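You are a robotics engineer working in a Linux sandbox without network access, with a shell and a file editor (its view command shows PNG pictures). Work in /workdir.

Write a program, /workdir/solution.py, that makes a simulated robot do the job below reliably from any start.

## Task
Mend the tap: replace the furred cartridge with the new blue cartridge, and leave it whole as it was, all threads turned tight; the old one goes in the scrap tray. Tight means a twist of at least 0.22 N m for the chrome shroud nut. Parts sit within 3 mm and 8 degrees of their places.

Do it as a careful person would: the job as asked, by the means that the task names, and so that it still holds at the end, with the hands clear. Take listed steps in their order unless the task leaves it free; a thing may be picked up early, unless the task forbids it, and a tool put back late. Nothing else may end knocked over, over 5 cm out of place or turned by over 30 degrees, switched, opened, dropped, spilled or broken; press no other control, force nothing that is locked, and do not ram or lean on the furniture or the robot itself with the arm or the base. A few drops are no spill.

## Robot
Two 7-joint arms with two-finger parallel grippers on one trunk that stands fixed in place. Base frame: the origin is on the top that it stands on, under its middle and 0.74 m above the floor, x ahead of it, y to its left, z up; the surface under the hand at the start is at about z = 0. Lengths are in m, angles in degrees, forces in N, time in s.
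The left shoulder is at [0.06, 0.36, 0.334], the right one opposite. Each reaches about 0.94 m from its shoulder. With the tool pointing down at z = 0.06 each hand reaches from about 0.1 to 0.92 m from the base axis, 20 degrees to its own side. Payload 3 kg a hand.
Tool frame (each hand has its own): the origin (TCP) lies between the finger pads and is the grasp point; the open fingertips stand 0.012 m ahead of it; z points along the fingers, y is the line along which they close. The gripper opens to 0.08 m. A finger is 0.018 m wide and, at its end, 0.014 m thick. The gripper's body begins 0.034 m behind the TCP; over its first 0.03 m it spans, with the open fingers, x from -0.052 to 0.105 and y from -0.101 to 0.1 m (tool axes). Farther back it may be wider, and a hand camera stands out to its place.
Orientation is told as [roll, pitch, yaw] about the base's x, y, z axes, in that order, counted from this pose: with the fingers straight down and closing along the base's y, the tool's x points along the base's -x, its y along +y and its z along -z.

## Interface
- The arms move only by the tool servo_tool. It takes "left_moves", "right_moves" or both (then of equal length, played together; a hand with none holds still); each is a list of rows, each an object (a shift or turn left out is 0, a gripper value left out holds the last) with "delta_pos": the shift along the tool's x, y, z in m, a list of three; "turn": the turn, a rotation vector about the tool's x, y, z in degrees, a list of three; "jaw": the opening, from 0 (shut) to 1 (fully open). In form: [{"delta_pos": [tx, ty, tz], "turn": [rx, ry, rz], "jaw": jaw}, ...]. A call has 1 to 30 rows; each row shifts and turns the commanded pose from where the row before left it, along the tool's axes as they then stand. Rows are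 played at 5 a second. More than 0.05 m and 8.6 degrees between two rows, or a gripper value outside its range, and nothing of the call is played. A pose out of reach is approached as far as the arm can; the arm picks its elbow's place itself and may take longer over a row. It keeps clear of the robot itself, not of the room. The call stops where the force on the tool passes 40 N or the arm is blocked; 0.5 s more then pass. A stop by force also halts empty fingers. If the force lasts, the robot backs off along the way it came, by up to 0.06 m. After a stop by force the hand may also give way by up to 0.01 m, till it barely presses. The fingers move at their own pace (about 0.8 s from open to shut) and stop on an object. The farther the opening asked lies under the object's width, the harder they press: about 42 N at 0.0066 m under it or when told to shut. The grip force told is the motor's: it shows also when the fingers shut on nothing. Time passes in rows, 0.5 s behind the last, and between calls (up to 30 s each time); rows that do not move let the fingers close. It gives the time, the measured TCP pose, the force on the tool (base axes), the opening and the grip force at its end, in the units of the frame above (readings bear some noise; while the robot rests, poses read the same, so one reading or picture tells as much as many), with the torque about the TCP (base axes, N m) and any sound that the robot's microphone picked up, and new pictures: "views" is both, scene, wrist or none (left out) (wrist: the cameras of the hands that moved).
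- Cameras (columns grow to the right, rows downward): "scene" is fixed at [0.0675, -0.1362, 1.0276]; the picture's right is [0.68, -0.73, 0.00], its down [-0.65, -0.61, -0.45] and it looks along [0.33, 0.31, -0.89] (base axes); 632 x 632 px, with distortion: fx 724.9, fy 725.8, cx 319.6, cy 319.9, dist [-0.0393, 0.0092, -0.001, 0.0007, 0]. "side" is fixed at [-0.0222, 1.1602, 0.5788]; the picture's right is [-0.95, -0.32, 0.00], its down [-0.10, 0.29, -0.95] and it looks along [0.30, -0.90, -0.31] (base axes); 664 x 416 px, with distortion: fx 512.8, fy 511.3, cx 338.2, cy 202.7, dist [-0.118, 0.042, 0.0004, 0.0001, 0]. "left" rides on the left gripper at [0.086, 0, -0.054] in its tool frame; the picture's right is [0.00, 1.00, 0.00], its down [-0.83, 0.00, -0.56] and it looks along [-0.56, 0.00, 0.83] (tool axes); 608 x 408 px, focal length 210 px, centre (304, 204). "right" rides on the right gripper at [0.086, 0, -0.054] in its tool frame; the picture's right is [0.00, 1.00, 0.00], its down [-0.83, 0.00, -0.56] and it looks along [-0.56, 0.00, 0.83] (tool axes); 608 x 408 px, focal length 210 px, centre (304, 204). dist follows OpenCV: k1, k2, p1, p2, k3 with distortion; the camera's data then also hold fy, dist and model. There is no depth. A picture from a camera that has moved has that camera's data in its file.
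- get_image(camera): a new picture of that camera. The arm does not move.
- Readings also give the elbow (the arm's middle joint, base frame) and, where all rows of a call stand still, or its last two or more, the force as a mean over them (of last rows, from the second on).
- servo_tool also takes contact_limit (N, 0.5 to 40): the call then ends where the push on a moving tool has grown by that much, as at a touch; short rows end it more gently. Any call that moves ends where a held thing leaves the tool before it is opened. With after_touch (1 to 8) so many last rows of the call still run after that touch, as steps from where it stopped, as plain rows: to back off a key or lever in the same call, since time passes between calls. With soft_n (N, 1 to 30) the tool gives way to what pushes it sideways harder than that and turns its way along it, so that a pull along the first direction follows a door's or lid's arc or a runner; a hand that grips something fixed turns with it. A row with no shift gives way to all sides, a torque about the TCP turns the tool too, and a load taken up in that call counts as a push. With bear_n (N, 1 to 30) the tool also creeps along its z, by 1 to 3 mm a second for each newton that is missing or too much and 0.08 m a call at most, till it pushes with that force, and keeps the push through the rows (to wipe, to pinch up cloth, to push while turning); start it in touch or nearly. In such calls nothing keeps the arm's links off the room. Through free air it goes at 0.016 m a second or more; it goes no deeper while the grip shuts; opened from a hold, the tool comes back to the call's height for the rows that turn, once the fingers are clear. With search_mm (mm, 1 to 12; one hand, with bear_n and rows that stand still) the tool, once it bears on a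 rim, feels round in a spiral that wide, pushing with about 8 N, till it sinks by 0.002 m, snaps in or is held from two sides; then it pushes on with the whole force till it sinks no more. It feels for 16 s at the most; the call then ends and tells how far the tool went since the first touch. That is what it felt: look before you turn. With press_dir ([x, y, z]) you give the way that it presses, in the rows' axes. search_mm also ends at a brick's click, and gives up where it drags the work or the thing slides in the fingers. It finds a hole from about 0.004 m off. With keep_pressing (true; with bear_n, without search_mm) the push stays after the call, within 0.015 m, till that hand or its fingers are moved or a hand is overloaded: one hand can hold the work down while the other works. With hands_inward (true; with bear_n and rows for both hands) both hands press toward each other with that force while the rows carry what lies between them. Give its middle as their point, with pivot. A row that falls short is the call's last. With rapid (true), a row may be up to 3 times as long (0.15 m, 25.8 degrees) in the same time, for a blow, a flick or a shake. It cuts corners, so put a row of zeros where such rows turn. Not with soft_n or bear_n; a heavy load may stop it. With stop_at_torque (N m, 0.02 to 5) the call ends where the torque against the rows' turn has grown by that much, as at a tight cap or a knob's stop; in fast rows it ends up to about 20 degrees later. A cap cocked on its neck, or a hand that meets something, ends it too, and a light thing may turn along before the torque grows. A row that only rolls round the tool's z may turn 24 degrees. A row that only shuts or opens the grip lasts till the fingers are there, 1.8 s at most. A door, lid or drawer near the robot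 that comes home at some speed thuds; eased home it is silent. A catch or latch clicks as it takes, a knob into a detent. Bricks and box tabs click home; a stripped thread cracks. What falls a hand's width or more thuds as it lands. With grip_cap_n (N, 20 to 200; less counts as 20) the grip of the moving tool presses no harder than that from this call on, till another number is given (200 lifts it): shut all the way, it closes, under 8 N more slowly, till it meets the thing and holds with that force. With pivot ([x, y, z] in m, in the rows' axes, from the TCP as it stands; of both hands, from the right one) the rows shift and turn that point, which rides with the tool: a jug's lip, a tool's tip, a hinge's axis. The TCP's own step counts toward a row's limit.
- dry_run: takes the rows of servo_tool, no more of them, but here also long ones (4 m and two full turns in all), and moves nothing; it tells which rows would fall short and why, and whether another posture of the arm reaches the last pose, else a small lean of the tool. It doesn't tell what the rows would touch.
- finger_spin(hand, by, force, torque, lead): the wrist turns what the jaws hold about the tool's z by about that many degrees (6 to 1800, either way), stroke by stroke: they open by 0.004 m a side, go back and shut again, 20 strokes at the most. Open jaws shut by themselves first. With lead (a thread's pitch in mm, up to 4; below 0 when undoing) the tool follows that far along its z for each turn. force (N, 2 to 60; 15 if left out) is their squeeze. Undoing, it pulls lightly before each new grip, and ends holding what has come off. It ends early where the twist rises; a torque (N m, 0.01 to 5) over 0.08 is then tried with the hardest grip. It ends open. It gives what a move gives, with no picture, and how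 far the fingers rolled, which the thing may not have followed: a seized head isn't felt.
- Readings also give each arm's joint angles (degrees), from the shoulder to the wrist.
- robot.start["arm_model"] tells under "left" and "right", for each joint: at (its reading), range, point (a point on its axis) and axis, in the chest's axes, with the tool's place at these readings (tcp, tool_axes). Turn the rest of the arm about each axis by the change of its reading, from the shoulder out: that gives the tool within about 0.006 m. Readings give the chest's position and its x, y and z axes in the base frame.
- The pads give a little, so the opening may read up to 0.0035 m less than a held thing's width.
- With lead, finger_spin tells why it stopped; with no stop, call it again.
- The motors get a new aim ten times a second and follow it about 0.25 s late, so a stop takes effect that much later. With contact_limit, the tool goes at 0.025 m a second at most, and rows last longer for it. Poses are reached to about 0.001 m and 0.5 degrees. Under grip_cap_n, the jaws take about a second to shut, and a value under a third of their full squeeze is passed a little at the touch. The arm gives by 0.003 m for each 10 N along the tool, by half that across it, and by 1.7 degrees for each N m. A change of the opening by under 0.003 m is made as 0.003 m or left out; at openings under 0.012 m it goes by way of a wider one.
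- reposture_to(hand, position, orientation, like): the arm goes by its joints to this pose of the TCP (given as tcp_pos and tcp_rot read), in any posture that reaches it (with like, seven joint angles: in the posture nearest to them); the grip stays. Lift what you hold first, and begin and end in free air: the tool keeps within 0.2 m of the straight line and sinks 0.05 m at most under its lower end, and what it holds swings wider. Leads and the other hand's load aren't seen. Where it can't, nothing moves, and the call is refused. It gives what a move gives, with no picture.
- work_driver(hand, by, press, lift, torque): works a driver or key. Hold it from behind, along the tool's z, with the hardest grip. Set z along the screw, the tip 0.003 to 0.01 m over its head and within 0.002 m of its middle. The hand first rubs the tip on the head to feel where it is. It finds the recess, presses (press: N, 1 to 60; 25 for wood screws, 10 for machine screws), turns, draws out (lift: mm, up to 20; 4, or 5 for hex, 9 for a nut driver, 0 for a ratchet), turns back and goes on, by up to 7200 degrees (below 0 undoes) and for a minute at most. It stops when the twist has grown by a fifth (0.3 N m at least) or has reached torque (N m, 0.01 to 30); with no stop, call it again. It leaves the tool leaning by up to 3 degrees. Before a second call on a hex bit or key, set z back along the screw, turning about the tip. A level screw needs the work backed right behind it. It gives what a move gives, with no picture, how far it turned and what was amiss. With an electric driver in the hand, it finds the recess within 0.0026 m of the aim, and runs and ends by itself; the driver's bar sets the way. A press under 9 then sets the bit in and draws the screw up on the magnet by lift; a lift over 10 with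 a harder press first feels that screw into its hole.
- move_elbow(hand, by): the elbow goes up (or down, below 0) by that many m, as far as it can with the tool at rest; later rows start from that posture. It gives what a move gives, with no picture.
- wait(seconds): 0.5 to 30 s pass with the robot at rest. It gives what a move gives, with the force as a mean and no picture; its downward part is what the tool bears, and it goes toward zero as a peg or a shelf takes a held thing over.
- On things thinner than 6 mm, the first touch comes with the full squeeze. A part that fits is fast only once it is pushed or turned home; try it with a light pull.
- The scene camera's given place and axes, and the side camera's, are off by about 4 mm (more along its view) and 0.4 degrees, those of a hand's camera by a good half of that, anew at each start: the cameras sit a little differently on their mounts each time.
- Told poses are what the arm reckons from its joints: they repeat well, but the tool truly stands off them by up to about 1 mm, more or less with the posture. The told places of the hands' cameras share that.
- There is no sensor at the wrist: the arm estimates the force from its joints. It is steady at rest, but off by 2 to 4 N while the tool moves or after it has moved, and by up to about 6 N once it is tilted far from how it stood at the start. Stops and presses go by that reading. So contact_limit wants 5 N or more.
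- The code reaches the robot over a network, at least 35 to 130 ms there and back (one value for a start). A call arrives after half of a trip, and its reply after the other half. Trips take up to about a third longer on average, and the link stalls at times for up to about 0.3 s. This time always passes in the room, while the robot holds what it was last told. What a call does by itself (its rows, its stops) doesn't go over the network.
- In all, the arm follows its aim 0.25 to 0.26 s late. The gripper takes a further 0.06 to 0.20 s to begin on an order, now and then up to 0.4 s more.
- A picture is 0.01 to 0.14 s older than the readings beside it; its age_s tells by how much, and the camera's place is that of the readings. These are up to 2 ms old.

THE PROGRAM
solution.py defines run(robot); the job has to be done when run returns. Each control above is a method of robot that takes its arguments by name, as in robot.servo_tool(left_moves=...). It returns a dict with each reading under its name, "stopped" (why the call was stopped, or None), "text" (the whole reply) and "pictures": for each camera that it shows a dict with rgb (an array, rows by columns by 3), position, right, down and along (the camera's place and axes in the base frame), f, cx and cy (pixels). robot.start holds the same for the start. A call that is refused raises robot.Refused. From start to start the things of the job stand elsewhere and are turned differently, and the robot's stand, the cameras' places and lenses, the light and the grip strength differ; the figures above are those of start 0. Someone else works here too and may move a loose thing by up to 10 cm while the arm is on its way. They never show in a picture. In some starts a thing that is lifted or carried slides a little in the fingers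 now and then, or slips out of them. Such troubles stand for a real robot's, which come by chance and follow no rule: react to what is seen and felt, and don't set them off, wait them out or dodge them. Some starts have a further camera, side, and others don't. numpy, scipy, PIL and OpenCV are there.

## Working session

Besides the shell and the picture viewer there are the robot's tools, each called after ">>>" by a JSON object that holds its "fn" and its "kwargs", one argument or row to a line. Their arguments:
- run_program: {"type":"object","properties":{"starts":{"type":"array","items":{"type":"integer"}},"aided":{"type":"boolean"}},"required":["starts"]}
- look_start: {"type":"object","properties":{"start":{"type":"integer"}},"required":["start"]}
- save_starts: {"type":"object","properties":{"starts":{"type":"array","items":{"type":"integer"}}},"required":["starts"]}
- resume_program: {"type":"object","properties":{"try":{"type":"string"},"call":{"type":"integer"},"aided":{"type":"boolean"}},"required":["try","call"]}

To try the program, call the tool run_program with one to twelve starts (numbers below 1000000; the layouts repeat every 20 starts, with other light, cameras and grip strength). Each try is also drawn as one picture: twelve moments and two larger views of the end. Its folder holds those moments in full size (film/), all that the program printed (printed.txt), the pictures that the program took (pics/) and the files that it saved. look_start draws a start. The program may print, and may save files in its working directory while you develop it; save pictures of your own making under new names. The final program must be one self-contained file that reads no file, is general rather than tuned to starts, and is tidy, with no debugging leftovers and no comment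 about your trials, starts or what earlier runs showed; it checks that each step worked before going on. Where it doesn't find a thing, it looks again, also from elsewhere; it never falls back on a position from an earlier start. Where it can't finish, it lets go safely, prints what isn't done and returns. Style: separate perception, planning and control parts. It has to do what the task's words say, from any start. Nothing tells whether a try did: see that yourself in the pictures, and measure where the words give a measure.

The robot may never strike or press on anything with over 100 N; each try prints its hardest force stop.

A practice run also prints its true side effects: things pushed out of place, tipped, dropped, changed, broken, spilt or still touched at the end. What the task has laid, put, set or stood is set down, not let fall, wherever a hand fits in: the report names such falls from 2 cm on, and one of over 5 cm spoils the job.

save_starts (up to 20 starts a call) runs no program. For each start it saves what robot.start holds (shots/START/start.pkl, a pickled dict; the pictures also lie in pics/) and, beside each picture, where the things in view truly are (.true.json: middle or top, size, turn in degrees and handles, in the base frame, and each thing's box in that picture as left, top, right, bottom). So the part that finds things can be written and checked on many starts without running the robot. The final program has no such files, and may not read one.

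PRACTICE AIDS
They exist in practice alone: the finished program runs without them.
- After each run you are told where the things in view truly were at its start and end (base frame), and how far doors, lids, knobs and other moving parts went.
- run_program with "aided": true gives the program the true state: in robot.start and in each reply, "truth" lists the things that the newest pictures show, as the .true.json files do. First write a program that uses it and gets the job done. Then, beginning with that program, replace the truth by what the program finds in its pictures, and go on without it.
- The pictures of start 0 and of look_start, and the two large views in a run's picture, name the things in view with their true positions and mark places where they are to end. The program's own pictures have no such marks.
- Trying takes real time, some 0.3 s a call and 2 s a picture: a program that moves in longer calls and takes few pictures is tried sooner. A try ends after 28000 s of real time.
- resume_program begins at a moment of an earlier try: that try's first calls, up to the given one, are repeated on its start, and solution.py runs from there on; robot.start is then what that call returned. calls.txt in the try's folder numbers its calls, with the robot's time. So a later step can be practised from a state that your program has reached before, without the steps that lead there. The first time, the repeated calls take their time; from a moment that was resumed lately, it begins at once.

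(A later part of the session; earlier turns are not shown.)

```bash
cd /workdir/dev; ls -la; cat p0_head.py
```

```text
total 176
drwxr-xr-x 2 agent agent  4096 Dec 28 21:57 .
drwxr-xr-x 8 agent agent  4096 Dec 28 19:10 ..
-rw-r--r-- 1 agent agent  8955 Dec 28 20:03 b1.py
-rw-r--r-- 1 agent agent 10885 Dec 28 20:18 b2.py
-rw-r--r-- 1 agent agent  3529 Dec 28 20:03 base1.py
-rw-r--r-- 1 agent agent   696 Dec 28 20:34 data.py
-rw-r--r-- 1 agent agent   789 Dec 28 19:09 e1.py
-rw-r--r-- 1 agent agent   748 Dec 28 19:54 e10.py
-rw-r--r-- 1 agent agent   888 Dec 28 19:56 e11.py
-rw-r--r-- 1 agent agent   764 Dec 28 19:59 e12.py
-rw-r--r-- 1 agent agent  1451 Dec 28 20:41 e13.py
-rw-r--r-- 1 agent agent   743 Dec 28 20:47 e14.py
-rw-r--r-- 1 agent agent  1072 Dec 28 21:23 e15.py
-rw-r--r-- 1 agent agent  1116 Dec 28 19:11 e2.py
-rw-r--r-- 1 agent agent   393 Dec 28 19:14 e3.py
-rw-r--r-- 1 agent agent  1288 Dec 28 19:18 e4.py
-rw-r--r-- 1 agent agent   896 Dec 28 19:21 e5.py
-rw-r--r-- 1 agent agent  1383 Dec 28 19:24 e6.py
-rw-r--r-- 1 agent agent  1267 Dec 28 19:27 e7.py
-rw-r--r-- 1 agent agent   441 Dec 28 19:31 e8.py
-rw-r--r-- 1 agent agent   570 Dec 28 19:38 e9.py
-rw-r--r-- 1 agent agent  4741 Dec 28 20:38 fit0.py
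-rw-r--r-- 1 agent agent  3073 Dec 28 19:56 lib0.py
-rw-r--r-- 1 agent agent   760 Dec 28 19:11 mont.py
-rw-r--r-- 1 agent agent   941 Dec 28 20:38 mounts.pkl
-rw-r--r-- 1 agent agent  2972 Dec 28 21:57 p0_head.py
-rw-r--r-- 1 agent agent 14353 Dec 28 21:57 p1_perception.py
-rw-r--r-- 1 agent agent 13798 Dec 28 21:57 p2_planning.py
-rw-r--r-- 1 agent agent    90 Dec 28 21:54 per.py
-rw-r--r-- 1 agent agent   677 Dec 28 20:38 t1.py
-rw-r--r-- 1 agent agent  2323 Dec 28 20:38 t2.py
-rw-r--r-- 1 agent agent  2095 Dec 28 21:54 t3.py
-rw-r--r-- 1 agent agent   650 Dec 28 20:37 view.py
"""Mend the tap: head off, shroud nut off, furred cartridge into the scrap tray,
blue cartridge in, nut tight, head pressed home.

The right hand does the work and finds everything with its own camera.
Lengths are in metres, angles in degrees, places in the base frame.
"""
from dataclasses import dataclass, field, replace
from itertools import islice

import cv2
import numpy as np
from scipy.optimize import least_squares
from scipy.spatial.transform import Rotation

# ======================================================================
# Geometry and the sizes of things
# ======================================================================

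UP = np.array([0.0, 0.0, 1.0])
EAST, NORTH = np.eye(3)[:2]

BOARD_SIZE, BOARD_TOP = (0.26, 0.38), 0.012
PLATE_SIZE, PLATE_TOP = (0.11, 0.15), 0.032        # the tap's foot
SPOUT_SIZE, SPOUT_TOP = (0.12, 0.03), 0.085
TRAY_SIZE, TRAY_FLOOR, TRAY_RIM = (0.12, 0.10), 0.016, 0.034
TAP_RADIUS, TAP_TOP = 0.026, 0.151
THREAD_PITCH, THREAD_RISE = 0.0015, 0.0046         # of the shroud nut
HEAD_LOBES = 8


def unit(v):
    return v / np.maximum(np.linalg.norm(v, axis=-1, keepdims=True), 1e-9)


def wrap(angle, period=360.0):
    return (angle + period / 2) % period - period / 2


def heading(v):
    return np.degrees(np.arctan2(v[..., 1], v[..., 0]))


def direction(yaw):
    a = np.radians(yaw)
    return np.stack([np.cos(a), np.sin(a), np.zeros_like(a)], -1)


def apart(p, q):
    """Distance as seen from above."""
    return np.hypot(p[..., 0] - q[..., 0], p[..., 1] - q[..., 1])


def at_height(p, z):
    p = np.array(p, float)
    p[..., 2] = z
    return p


def grid(*axes):
    return np.stack(np.meshgrid(*axes, indexing="ij"), -1).reshape(-1, len(axes))


def square_of_points(centre, reach, step):
    side = np.arange(-reach, reach + 1e-9, step)
    return centre + grid(side, side, [0.0])


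CELL = 0.003
MAP = grid(-0.1 + CELL * np.arange(300), -0.5 + CELL * np.arange(400), [0.0]).reshape(300, 400, 3)


def on_map(cells, points):
    """What the cells of a map of the table hold under these points."""
    index = np.rint((points[..., :2] - MAP[0, 0, :2]) / CELL).astype(int)
    return cells[index[..., 0].clip(0, len(MAP) - 1), index[..., 1].clip(0, MAP.shape[1] - 1)]


@dataclass(frozen=True)
class Pose:
    """Where a round part is: its middle, the way its top points, and how well that fits the pictures."""
    centre: np.ndarray
    axis: np.ndarray = field(default_factory=UP.copy)
    score: float = 0.0

    @property
    def lean(self):
        return float(np.degrees(np.arccos(np.clip(self.axis[2], -1, 1))))


@dataclass(frozen=True)
class Rectangle:
    centre: np.ndarray
    yaw: float
    size: tuple

    def local(self, p):
        return (p - self.centre) @ direction(self.yaw + np.array([0.0, 90.0])).T

    def outside(self, p):
        """How far p lies outside, seen from above; negative inside."""
        return (np.abs(self.local(p)) - np.array(self.size) / 2).max(-1)
```

```bash
cd /workdir/dev; cat p1_perception.py
```

```text
# ======================================================================
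# Perception
# ======================================================================

ROWS_ABOVE_FINGERS, ROWS_ABOVE_LOAD, ALL_ROWS = 255, 205, 378


def board_colour(h, s, v):
    return (h > 150) & (h < 208) & (s > 0.12) & (v < 0.75)


def table_colour(h, s, v):
    return (h > 15) & (h < 65) & (s > 0.12) & (s < 0.58) & (v > 0.4)


def tray_colour(h, s, v):
    return ((h > 325) | (h < 16)) & (s > 0.42) & (v > 0.15)


def blue_colour(h, s, v):
    return (h > 200) & (h < 235) & (s > 0.55) & (v > 0.2)


def not_blue(h, s, v):
    return ~blue_colour(h, s, v)


def white_colour(h, s, v):
    return (s < 0.25) & (v > 0.42)


def any_colour(h, s, v):
    return np.ones_like(h, bool)


class View:
    """A picture of the hand camera. Only its upper rows count: the hand hides the rest."""

    def __init__(self, picture, mount, rows=ROWS_ABOVE_FINGERS):
        self.rgb = np.asarray(picture["rgb"], np.float32)
        self.hsv = cv2.cvtColor(cv2.GaussianBlur(self.rgb / 255, (0, 0), 0.8), cv2.COLOR_RGB2HSV)
        self.rows = rows
        self.focal = float(picture["f"])
        self.middle = np.array([picture["cx"], picture["cy"]], np.float32)
        self.told_place = np.array(picture["position"], float)
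        self.told_axes = np.array([picture["right"], picture["down"], picture["along"]], float)
        self.remount(mount)
        self._edges = {}

    def remount(self, mount):
        """Correct the told camera pose by a shift and a turn in the camera's own axes."""
        self.place = self.told_place + mount[:3] @ self.told_axes
        self.axes = Rotation.from_rotvec(mount[3:]).as_matrix() @ self.told_axes

    def project(self, points):
        q = (points - self.place.astype(points.dtype)) @ self.axes.T.astype(points.dtype)
        return q[..., :2] / np.maximum(q[..., 2:], 1e-3) * self.focal + self.middle

    def shows(self, points, border=0):
        u, v = np.moveaxis(self.project(points), -1, 0)
        return (u > border) & (u < self.rgb.shape[1] - border) & (v > border) & (v < self.rows - border)

    @staticmethod
    def sample(image, pixels):
        """The image's values at a table of pixels; zero beyond its border."""
        pixels = np.ascontiguousarray(pixels, np.float32)
        return np.concatenate([cv2.remap(image, pixels[i:i + 30000], None, cv2.INTER_LINEAR)
                               for i in range(0, len(pixels), 30000)])

    def coloured(self, colour, points):
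        """How much each of a table of points has that colour, from 0 to 1."""
        mask = colour(*np.moveaxis(self.hsv[:self.rows], -1, 0)).astype(np.float32)
        return self.sample(mask, self.project(points))

    def edges(self, blur):
        """Each pixel's edge direction as a doubled-angle vector, about 1 long on any clear edge."""
        if blur not in self._edges:
            tone = cv2.GaussianBlur(np.log(self.rgb[:self.rows] + 25), (0, 0), 0.7)
            gx, gy = cv2.Sobel(tone, -1, 1, 0, scale=1 / 8), cv2.Sobel(tone, -1, 0, 1, scale=1 / 8)
            xx, yy, xy = (gx * gx).mean(2), (gy * gy).mean(2), (gx * gy).mean(2)
            ridge = cv2.dilate(xx + yy, np.ones((3, 3))) + 0.03 ** 2
            vectors = np.dstack([yy - xx, -2 * xy]) / ridge[..., None]
            self._edges[blur] = cv2.GaussianBlur(vectors, (0, 0), blur) * np.float32(np.hypot(1, blur))
        return self._edges[blur]

    def along_edges(self, points, tangents, weights, blur):
        """For each row of points: how well the curve through them follows the picture's edges."""
        pixels = self.project(points)
        x, y = np.moveaxis(self.project(points + np.float32(1e-3) * tangents) - pixels, -1, 0)
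        length = np.hypot(x, y) + 1e-9
        edge = self.sample(self.edges(blur), pixels)
        agreement = (edge[..., 0] * (x * x - y * y) + edge[..., 1] * 2 * x * y) / length
        return (agreement * weights).sum(1) / ((length * weights).sum(1) + 1e-9)


class Outline:
    """The edges of a turned shape: a stack of drums (from, to, radius) and circles (height, radius) on its ends."""
    FLANK, RIM, CIRCLE = range(3)

    def __init__(self, drums, circles=(), spacing=0.004):
        def ring(height, radius, kind, facing, gap):
            count = max(6, round(2 * np.pi * radius / gap))
            return [(height, radius, 2 * np.pi * (i + 0.5) / count, kind, facing) for i in range(count)]

        points = ring(drums[0][0], drums[0][2], self.RIM, -1, spacing)
        for low, high, radius in drums:
            count = max(2, round((high - low) / spacing))
            points += [(low + (high - low) * (i + 0.5) / count, radius, side, self.FLANK, 0)
                       for i in range(count) for side in (-1, 1)]
            points += ring(high, radius, self.RIM, 1, spacing)
        for height, radius in circles:
            points += ring(height, radius, self.CIRCLE, np.sign(height), spacing / 2)
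        self.height, self.radius, self.angle, self.kind, self.facing = np.array(points, np.float32).T

    def match(self, view, centres, axes, blur):
        """How well the outline follows the view's edges in each of many poses."""
        centres = np.asarray(centres, np.float32)
        axes = np.broadcast_to(np.asarray(axes, np.float32), centres.shape)
        to_eye = view.place.astype(np.float32) - centres
        eye_height = (to_eye * axes).sum(-1, keepdims=True)
        to_eye = to_eye - eye_height * axes
        eye_range = np.linalg.norm(to_eye, axis=-1, keepdims=True) + 1e-6
        near = (to_eye / eye_range)[:, None]
        axes = axes[:, None]
        across = np.cross(axes, near)
        grazing = np.minimum(self.radius / eye_range, 1)
        flank = self.kind == self.FLANK
        cos = np.where(flank, grazing, np.cos(self.angle))[..., None]
        sin = np.where(flank, self.angle * np.sqrt(1 - grazing ** 2), np.sin(self.angle))[..., None]
        faces_eye = self.facing * (eye_height - self.height) > 0.15 * eye_range
        visible = np.where(flank, grazing < 1, faces_eye | ((self.kind == self.RIM) & (cos[..., 0] > grazing)))
        points = centres[:, None] + self.height[:, None] * axes + self.radius[:, None] * (cos * near + sin * across)
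        tangents = np.where(flank[:, None], axes, cos * across - sin * near)
        return view.along_edges(points, tangents, visible, blur)


class Part:
    """A round part of the tap. Heights count along its axis from its middle; the first drum is its body."""

    def __init__(self, name, drums, circles, colour, seat, grip, mounted=None):
        self.name, self.drums, self.colour = name, drums, colour
        self.seat = seat                    # height of its middle over the table when it is home
        self.grip = grip                    # where the hand takes it from above
        self.radius, self.half = drums[0][2], -drums[0][0]
        self.outline = Outline(drums, circles)
        self.sketch = Outline(drums, circles, spacing=0.009)
        self.mounted = mounted or self.outline

    def extent(self, axis):
        """How far it reaches below its middle with its top pointing that way."""
        level = np.hypot(axis[0], axis[1])
        return max(radius * level - h * axis[2] for *ends, radius in self.drums for h in ends)

    @property
    def opening(self):
        """The opening of the fingers that passes round it."""
        return 2 * self.radius + 0.018

    def match(self, views, centres, axes, blur, outline=None):
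        """How much the views look like this part in each of many poses: edges, less what its colour lacks."""
        centres = np.asarray(centres, np.float32)
        body = centres + np.asarray(axes, np.float32) * np.float32(np.mean(self.drums[0][:2]))
        skin = body[:, None] + (0.65 * self.radius * direction(np.arange(0, 360, 45))).astype(np.float32)
        return np.mean([(outline or self.outline).match(view, centres, axes, blur)
                        - 0.6 * np.maximum(0, 0.6 - view.coloured(self.colour, skin).mean(1))
                        for view in views], 0)


SPINDLE = [(0.006, 0.015, 0.0055), (0.015, 0.03, 0.0038)]
BRASS_RING = (-0.018, -0.006, 0.0185)
CARTRIDGE = [(-0.03, 0.006, 0.0139)] + SPINDLE
CARTRIDGE_IN_TAP = Outline([BRASS_RING, (-0.006, 0.006, 0.0139)] + SPINDLE)

HEAD = Part("head", [(-0.0145, 0.013, 0.0205)], [(0.0147, 0.0088)], white_colour, 0.1365, 0.002)
NUT = Part("shroud nut", [(-0.0145, 0.0145, 0.0245)], [(0.0138, 0.0068), (-0.0145, 0.0195)],
           any_colour, 0.1045, 0.0035)
OLD = Part("furred cartridge", CARTRIDGE, [], not_blue, 0.108, 0.0075, CARTRIDGE_IN_TAP)
NEW = Part("blue cartridge", CARTRIDGE, [], blue_colour, 0.108, 0.0075, CARTRIDGE_IN_TAP)
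BORE = Part("empty bore", [(-0.006, 0.006, BRASS_RING[2])], [(0.006, 0.0148)], any_colour, 0.096, 0.0)


def find_rectangle(view, colour, size, height):
    """The patch of that colour which, laid on that height, is a rectangle of that size; or None."""
    mask = (view.coloured(colour, at_height(MAP, height)) > 0.5).astype(np.uint8)
    mask = cv2.morphologyEx(mask, cv2.MORPH_OPEN, np.ones((3, 3)))
    contours, _ = cv2.findContours(mask, cv2.RETR_EXTERNAL, cv2.CHAIN_APPROX_SIMPLE)
    for contour in sorted(contours, key=cv2.contourArea, reverse=True)[:4]:
        (i, j), sides, yaw = cv2.minAreaRect(np.ascontiguousarray(contour[..., ::-1]))
        for found, turn in ((sides, 0), (sides[::-1], 90)):
            if np.abs((np.array(found) + 1) * CELL - size).max() < 0.013:
                return Rectangle(MAP[0, 0] + CELL * np.array([i, j, 0]), wrap(yaw + turn, 180), size)
    return None


def find_plain(views, board):
    """Which cells of the map show plain board or plain table in at least one view."""
    edge = board.outside(MAP)
    floor = at_height(MAP, np.where(edge < 0, BOARD_TOP, 0.0))
    plain = np.abs(edge) < 0.01
    for view in views:
        plain |= np.where(edge < 0, view.coloured(board_colour, floor), view.coloured(table_colour, floor)) > 0.5
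    return cv2.medianBlur(plain.astype(np.uint8), 5) > 0


def refine(score, pose, shifts, turns=()):
    """Climb score(centres, axes, blur) from a pose that may vary by about these shifts and rotation vectors."""
    rng = np.random.default_rng(0)
    shifts, turns = np.reshape(shifts, (-1, 3)), np.reshape(turns, (-1, 3))
    count = 60 * (len(shifts) + len(turns))
    for scale, blur in ((1, 1.5), (0.7, 1.5), (0.4, 0.9), (0.25, 0.6), (0.12, 0.6), (0.06, 0.6)):
        steps = scale * rng.normal(size=(count, len(shifts) + len(turns)))
        steps[0] = 0
        centres = pose.centre + steps[:, :len(shifts)] @ shifts
        axes = Rotation.from_rotvec(steps[:, len(shifts):] @ turns, degrees=True).apply(pose.axis)
        scores = score(centres, axes, blur)
        best = scores.argmax()
        pose = Pose(centres[best], axes[best], float(scores[best]))
    return pose


def fit_on_tap(part, views, near, reach, rises=(0.0,)):
    """The best fit of the part upright on a tap within reach of that place, at these heights over its seat."""
    def score(centres, axes, blur):
        return part.match(views, centres, axes, blur, part.mounted)

    points = square_of_points(near, reach, 0.0015 if reach < 0.03 else 0.003)
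    points = np.concatenate([at_height(points, part.seat + rise) for rise in rises])
    shifts = [0.0015 * EAST, 0.0015 * NORTH] + [0.0015 * UP] * (len(rises) > 1)
    return refine(score, Pose(points[score(points, UP, 1.5).argmax()]), shifts)


def fit_loose(part, views, points, floors, count):
    """The best few distinct fits of the part standing or lying at these points, each on its floor."""
    def score(centres, axes, blur):
        return part.match(views, centres, axes, blur)

    ways_up = [UP] + [-UP] * (part.half < part.radius) + list(direction(np.arange(0, 360, 15)))
    centres = np.array([at_height(points, floors + part.extent(axis)) for axis in ways_up])
    scores = np.array([part.match(views, c, axis, 2.0, part.sketch) for c, axis in zip(centres, ways_up)])
    fits = []
    for _ in range(count):
        way, i = np.unravel_index(scores.argmax(), scores.shape)
        pose = Pose(centres[way, i], ways_up[way])
        fits.append(refine(score, pose, [0.002 * EAST, 0.002 * NORTH], [6 * UP] * (abs(pose.axis[2]) < 0.5)))
        alike = np.array(ways_up) @ pose.axis > 0.7
        scores[np.ix_(alike, apart(points, pose.centre) < 0.008)] = -1
    return sorted(fits, key=lambda fit: -fit.score)


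def fit_askew(part, views, pose):
    """The best fit near that pose for a part that may lean on something."""
    level = unit(np.cross(pose.axis, UP if abs(pose.axis[2]) < 0.9 else EAST))
    turns = [12 * level, 12 * np.cross(level, pose.axis)]
    for _ in range(2):
        pose = refine(lambda *poses: part.match(views, *poses), pose, 0.003 * np.eye(3), turns)
    return pose


def fit_slide(part, view, centre):
    """How far a held upright part has slid down in the fingers from that place."""
    slides = np.arange(-0.003, 0.024, 0.0003)
    return float(slides[part.match([view], centre - slides[:, None] * UP, UP, 0.9).argmax()])


def lobe_yaw(views, pose):
    """The heading of one of the lobes of the upright head."""
    yaws = np.arange(0, 360 / HEAD_LOBES, 1.0)
    around = np.arange(0, 360, 3.0)
    phase = np.radians(HEAD_LOBES * (around - yaws[:, None]))[..., None]
    out, ahead = direction(around), direction(around + 90)
    points = pose.centre + HEAD.drums[0][1] * UP + (0.0203 + 0.0008 * np.cos(phase)) * out
    tangents = ahead - HEAD_LOBES * 0.0008 / 0.0203 * np.sin(phase) * out
    return float(yaws[sum(view.along_edges(points, tangents, 1.0, 0.6) for view in views).argmax()])


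def calibrate(views, near):
    """The camera's error on its mount, and the tap's place, from views all round the head."""
    pixels = [view.project(fit_on_tap(HEAD, [view], near, 0.012).centre + HEAD.half * UP) for view in views]

    def misfit(x):
        for view in views:
            view.remount(x[2:])
        seen = np.ravel([view.project(np.array([x[0], x[1], TAP_TOP])) for view in views])
        return np.r_[(seen - np.ravel(pixels)) / 0.4, x[2:5] / 0.002, x[5:] / 0.004]

    best = least_squares(misfit, np.r_[near[:2], np.zeros(6)], x_scale=1e-3, loss="soft_l1", f_scale=2).x
    misfit(best)
    return best[2:], np.array([best[0], best[1], 0.0])
```

```bash
cd /workdir/dev; cat p2_planning.py
```

```text
# ======================================================================
# Planning
# ======================================================================

FINGER_TIP = 0.012                        # ahead of the TCP
CAMERA_BACK, CAMERA_UP = 0.086, 0.054     # of the camera from the TCP, with the hand straight down
OWN_SHOULDER, OTHER_SHOULDER = np.array([0.06, -0.36, 0.0]), np.array([0.06, 0.36, 0.0])
TILT_RANGE = (-40, 62)                    # at which the fingers get near the table before the hand's body
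GRASP_TILTS = (0, 15, -15, 23, -23, 30, -30, 38, -38, 45, 52, 56)


def attitude(yaw, tilt):
    """The tool's axes: straight down, with the wrist leaning by tilt toward the heading yaw."""
    return Rotation.from_euler("ZY", [yaw, 180 + tilt], degrees=True).as_matrix()


@dataclass(frozen=True)
class Stance:
    """A pose of the hand. Its yaw isn't wrapped, so it also tells how far the wrist is wound."""
    at: np.ndarray
    yaw: float
    tilt: float = 0.0

    @property
    def axes(self):
        return attitude(self.yaw, self.tilt)

    def shifted(self, by):
        return replace(self, at=self.at + by)

    def at_height(self, z):
        return replace(self, at=at_height(self.at, z))

    def toward(self, other, share):
        return Stance(self.at + share * (other.at - self.at), self.yaw + share * (other.yaw - self.yaw),
                      self.tilt + share * (other.tilt - self.tilt))


@dataclass(frozen=True)
class Hold:
    """How a part sits in the hand: its middle in the tool's axes, and its lean with the hand straight down."""
    part: Part
    offset: np.ndarray
    lean: float

    @classmethod
    def of(cls, part, pose, stance):
        lean = np.degrees(np.arctan2(pose.axis @ direction(stance.yaw), pose.axis[2]))
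        return cls(part, (pose.centre - stance.at) @ stance.axes * [1, 0, 1], lean - stance.tilt)

    def pose(self, stance):
        return Pose(stance.at + stance.axes @ self.offset, -attitude(stance.yaw, stance.tilt + self.lean)[:, 2])

    def below_hand(self, yaw, tilt):
        """From the TCP to the point under the part's middle on which it would rest."""
        pose = self.pose(Stance(np.zeros(3), yaw, tilt))
        return pose.centre - self.part.extent(pose.axis) * UP


def mid_yaw(p):
    """The hand's yaw at p with the wrist in the middle of its range."""
    return heading(p - OWN_SHOULDER) + 45


def unwound(yaw, p):
    return mid_yaw(p) + wrap(yaw - mid_yaw(p))


def reach_margin(at, yaw, tilt):
    """Roughly how far the hand is within its reach; the robot's dry run has the last word."""
    wrist = at + 0.22 * np.sin(np.radians(tilt)) * direction(yaw)
    return np.min([apart(wrist, OTHER_SHOULDER) - 0.215, apart(at, OTHER_SHOULDER) - 0.12,
                   apart(wrist, OWN_SHOULDER) - 0.27, 0.81 - apart(wrist, OWN_SHOULDER),
                   apart(wrist, np.zeros(3)) - 0.12, (152 - np.abs(yaw - mid_yaw(at))) / 400], 0)


def hand_points(opening):
    """Points on the fingers, the gripper's body, the camera and the wrist, in the tool's axes."""
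    across = np.linspace(-0.101, 0.101, 19)
    front = [(-0.052, -0.045), (0.099, -0.052), (0.105, -0.065)] + [(x, -0.034) for x in np.linspace(-0.044, 0.078, 11)]
    back = [(x, z) for x in (-0.056, 0.105) for z in (-0.08, -0.1, -0.12)]
    body = [(x, y, z) for x, z in front + back for y in across if x < 0.06 or abs(y) < 0.06]
    fingers = [(x, side * (opening / 2 + share * (0.014 + 0.9 * max(0, -0.004 - z))), z)
               for z in np.linspace(-0.034, FINGER_TIP, 7) for x in (-0.009, 0.009)
               for side in (-1, 1) for share in (0, 0.5, 1)]
    wrist = [0.08 * direction(a) + z * UP for a in np.arange(0.0, 360, 15) for z in np.arange(-0.28, -0.12, 0.03)]
    return np.array(body + fingers + wrist)


def clearance(heights, points):
    return (points[..., 2] - on_map(heights, points)).min(-1)


@dataclass
class Layout:
    """What is known of the work place."""
    board: Rectangle
    tray: Rectangle
    tap: np.ndarray
    plain: np.ndarray                               # the map's cells that show bare board or table
    stack: list                                     # what is on the tap, from below
    loose: dict = field(default_factory=dict)       # the other parts' poses

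    @property
    def plate(self):
        return Rectangle(self.tap, self.board.yaw, PLATE_SIZE)

    @property
    def spout(self):
        return Rectangle(self.tap - SPOUT_SIZE[0] / 2 * direction(self.board.yaw), self.board.yaw, SPOUT_SIZE)

    def lift(self, part):
        self.loose.pop(part, None)
        if part in self.stack:
            self.stack.remove(part)

    def lay(self, part, pose):
        self.lift(part)
        self.loose[part] = pose
        self.plain |= apart(MAP, pose.centre) < 0.05

    def mount(self, part):
        self.lift(part)
        self.stack.append(part)

    def floor(self, points, margin=0.0):
        """The height on which a part would rest at these points, with every surface grown by the margin."""
        return np.max([(self.board.outside(points) < margin) * BOARD_TOP,
                       (self.tray.outside(points) < margin) * TRAY_FLOOR,
                       (self.plate.outside(points) < margin) * PLATE_TOP], 0)

    def heights(self, without=None, tray_filled=False):
        """A map of how high the hand has to stay."""
        margin, top = 0.005, self.stack[-1]
        from_tray = self.tray.outside(MAP)
        behind = self.board.local(MAP)[..., 0] - BOARD_SIZE[0] / 2
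        solids = [(np.abs(from_tray + 0.003) < 0.003 + margin, TRAY_RIM),
                  ((from_tray < 0) & tray_filled, TRAY_FLOOR + 2 * OLD.half),
                  (self.spout.outside(MAP) < margin, SPOUT_TOP),
                  (apart(MAP, self.tap) < TAP_RADIUS + margin, top.seat + top.half),
                  (apart(MAP, self.tap) < 0.012, max(part.seat + part.half for part in self.stack)),
                  (~self.plain & (self.board.outside(MAP) > 0), 0.07),           # cloth and other clutter
                  (behind > 0.005, np.clip(2.1 * behind, 0, 0.27))]              # the leaflet
        for part, pose in self.loose.items():
            if part is not without:
                solids += [(apart(MAP, pose.centre + h * pose.axis) < radius + margin,
                            pose.centre[2] + h * pose.axis[2] + radius * np.hypot(*pose.axis[:2]))
                           for low, high, radius in part.drums for h in np.linspace(low, high, 3)]
        return np.max([self.floor(MAP, margin)] + [where * (z + 0.003) for where, z in solids], 0)

    def resting_places(self, points):
        """The points with their floors; those near an edge come twice, once for each side."""
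        low, high = self.floor(points, -0.006), self.floor(points, 0.006)
        return np.concatenate([points, points[high > low]]), np.concatenate([low, high[high > low]])

    def free_spots(self, part):
        """Places on bare board or table with room for the part, the handiest first."""
        room = int(2 * (part.half + part.radius / 2 + 0.004) / CELL) | 1
        bare = cv2.erode(self.plain.astype(np.uint8), cv2.getStructuringElement(cv2.MORPH_ELLIPSE, (room, room)))
        spots = MAP[::3, ::3][bare[::3, ::3] > 0]
        edge = self.board.outside(spots)
        good = (np.abs(edge) > max(part.half, part.radius) + 0.005) & (edge < 0.12)
        for thing in (self.tray, self.plate, self.spout):
            good &= thing.outside(spots) > 0.04
        for other, pose in self.loose.items():
            good &= (apart(spots, pose.centre) > 0.075) | (other is part)
        spots = at_height(spots[good], self.floor(spots[good]))
        ease = reach_margin(spots, mid_yaw(spots), 0.0)
        order = np.argsort(apart(spots, self.tap) + 3 * np.maximum(0, 0.08 - ease))
        return spots[order][ease[order] > 0.02]


def plan_route(start, goal, heights, hold=None):
    """Up, across and down, no higher than needed to clear everything on the way."""
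    points = hand_points(0.08)
    if hold is not None:
        size = max(hold.part.radius, hold.part.half * abs(np.sin(np.radians(hold.lean))))
        points = np.vstack([points, grid([-size, 0, size], [-size, 0, size], [hold.offset[2] + hold.part.half])])
    level = 0.0
    for share in np.linspace(0, 1, 40):
        stance = start.toward(goal, share).at_height(0.0)
        swept = points @ stance.axes.T + stance.at
        level = max(level, 0.025 - clearance(heights, swept), 0.1 - swept[:, 2].min())
    return [start.at_height(max(level, start.at[2])), goal.at_height(max(level, goal.at[2])), goal]


def plan_looks(point, height, yaw, heights):
    """Stances at that height from which the camera has a clear view of the point, the best near that yaw first."""
    options = []
    for at in square_of_points(at_height(point, height), 0.16, 0.02):
        for turn in np.arange(-150.0, 151, 30):
            eye = at - CAMERA_BACK * direction(yaw + turn) + CAMERA_UP * UP
            ahead, aside = direction(yaw + turn + np.array([0, 90])) @ (point - eye) / (eye[2] - point[2])
            if 0.12 < ahead < 0.72 and abs(aside) < 0.7:
                options.append((np.hypot(ahead - 0.45, aside) + abs(turn) / 150, at, yaw + turn, eye))
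    for _, at, turned, eye in sorted(options, key=lambda option: option[0]):
        stance = Stance(at, unwound(turned, at))
        sight = point + np.linspace(0, 1, 30)[:, None] * (eye - point)
        sight = sight[apart(sight, point) > 0.04]
        if (reach_margin(at, stance.yaw, 0.0) > 0.01 and (not len(sight) or clearance(heights, sight) > 0)
                and clearance(heights, hand_points(0.08) @ stance.axes.T + at) > 0.015):
            yield stance


def plan_grasps(part, pose, heights, yaw, tilts=GRASP_TILTS):
    """Stances that take the part across its body, the least tilted and nearest to that yaw first."""
    hand = hand_points(part.opening)
    on_end = abs(pose.axis[2]) > 0.985
    yaws = yaw + np.arange(0.0, 360, 10) if on_end else heading(pose.axis) + np.array([0.0, 180])
    yaws = sorted(unwound(yaws, pose.centre), key=lambda turned: abs(turned - yaw))
    for tilt in tilts:
        along = part.grip if pose.lean < 10 and tilt == 0 else part.drums[0][1] - 0.009
        options = []
        for turned in yaws:
            stance = Stance(pose.centre + along * pose.axis, turned, tilt)
            rise = max(0.0, 0.002 - clearance(heights, hand @ stance.axes.T + stance.at))
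            margin = reach_margin(stance.at, turned, tilt)
            if rise < 0.007 and margin > 0:
                options.append((rise > 0.002, -min(margin, 0.04), len(options), stance.shifted(rise * UP)))
        yield from (option[-1] for option in sorted(options))


def plan_set_downs(hold, tilt, spots, heights, yaw):
    """Stances with that tilt that rest the held part on one of the spots, in the order of the spots."""
    options = []
    for turn in np.arange(-180.0, 180, 15):
        at = spots - hold.below_hand(yaw + turn, tilt)
        turned = unwound(yaw + turn, at)
        hand = hand_points(hold.part.opening) @ attitude(yaw + turn, tilt).T
        good = np.flatnonzero(reach_margin(at, turned, tilt) > 0.01)
        good = good[clearance(heights, at[good, None] + hand) > 0.0005]
        options += [(i + abs(turn) / 5, Stance(at[i], turned[i], tilt)) for i in good]
    return (stance for _, stance in sorted(options, key=lambda option: option[0]))


def righting_tilts(hold):
    """The leans in which the held part can be set down, the nearest to upright first, and the hand's tilt for each."""
    tilts = [(abs(lean), wrap(lean - hold.lean)) for lean in (0, 90, -90, 180)]
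    return [(lean, tilt) for lean, tilt in tilts if TILT_RANGE[0] <= tilt <= TILT_RANGE[1]]


def leads_on(hold, stance, heights):
    """Whether a part that is set down so can be taken up again, and brought nearer to upright unless it is."""
    pose = hold.pose(stance)
    if pose.lean < 10:
        return any(plan_grasps(hold.part, pose, heights, stance.yaw, tilts=[0]))
    return any(lean < pose.lean - 45 for grasp in plan_grasps(hold.part, pose, heights, stance.yaw)
               if reach_margin(grasp.at, grasp.yaw, grasp.tilt) > 0.05
               for lean, _ in righting_tilts(Hold.of(hold.part, pose, grasp)))


def plan_moves(part, pose, layout, yaw):
    """Pairs of a grasp and a set-down that bring an awkward part nearer to upright, else to a better place."""
    heights = layout.heights(without=part, tray_filled=OLD in layout.stack)
    spots = layout.free_spots(part)
    options = [(lean, order, grasp, tilt)
               for order, grasp in enumerate(plan_grasps(part, pose, layout.heights(without=part), yaw))
               for lean, tilt in righting_tilts(Hold.of(part, pose, grasp)) if lean < pose.lean + 45]
    for _, _, grasp, tilt in sorted(options, key=lambda option: option[:2]):
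        hold = Hold.of(part, pose, grasp)
        set_downs = (stance for stance in islice(plan_set_downs(hold, tilt, spots, heights, grasp.yaw), 0, 2000, 7)
                     if leads_on(hold, stance, heights))
        yield grasp, set_downs


def plan_scrapping(hold, layout):
    """Stances that rest the held part in the tray: in its middle and untipped if that is in reach."""
    heights = layout.heights(without=hold.part)
    spots = square_of_points(at_height(layout.tray.centre, TRAY_FLOOR), 0.04, 0.01)
    spots = spots[layout.tray.outside(spots) < -hold.part.half + 0.002]
    spots = spots[np.argsort(apart(spots, layout.tray.centre))]
    for _, tilt in sorted(righting_tilts(hold), key=lambda option: abs(option[1]))[:1]:
        for tip in (0, 15, -15, 30, -30):
            yield from islice(plan_set_downs(hold, tilt + tip, spots, heights, mid_yaw(layout.tray.centre)), 0, 60, 4)
```

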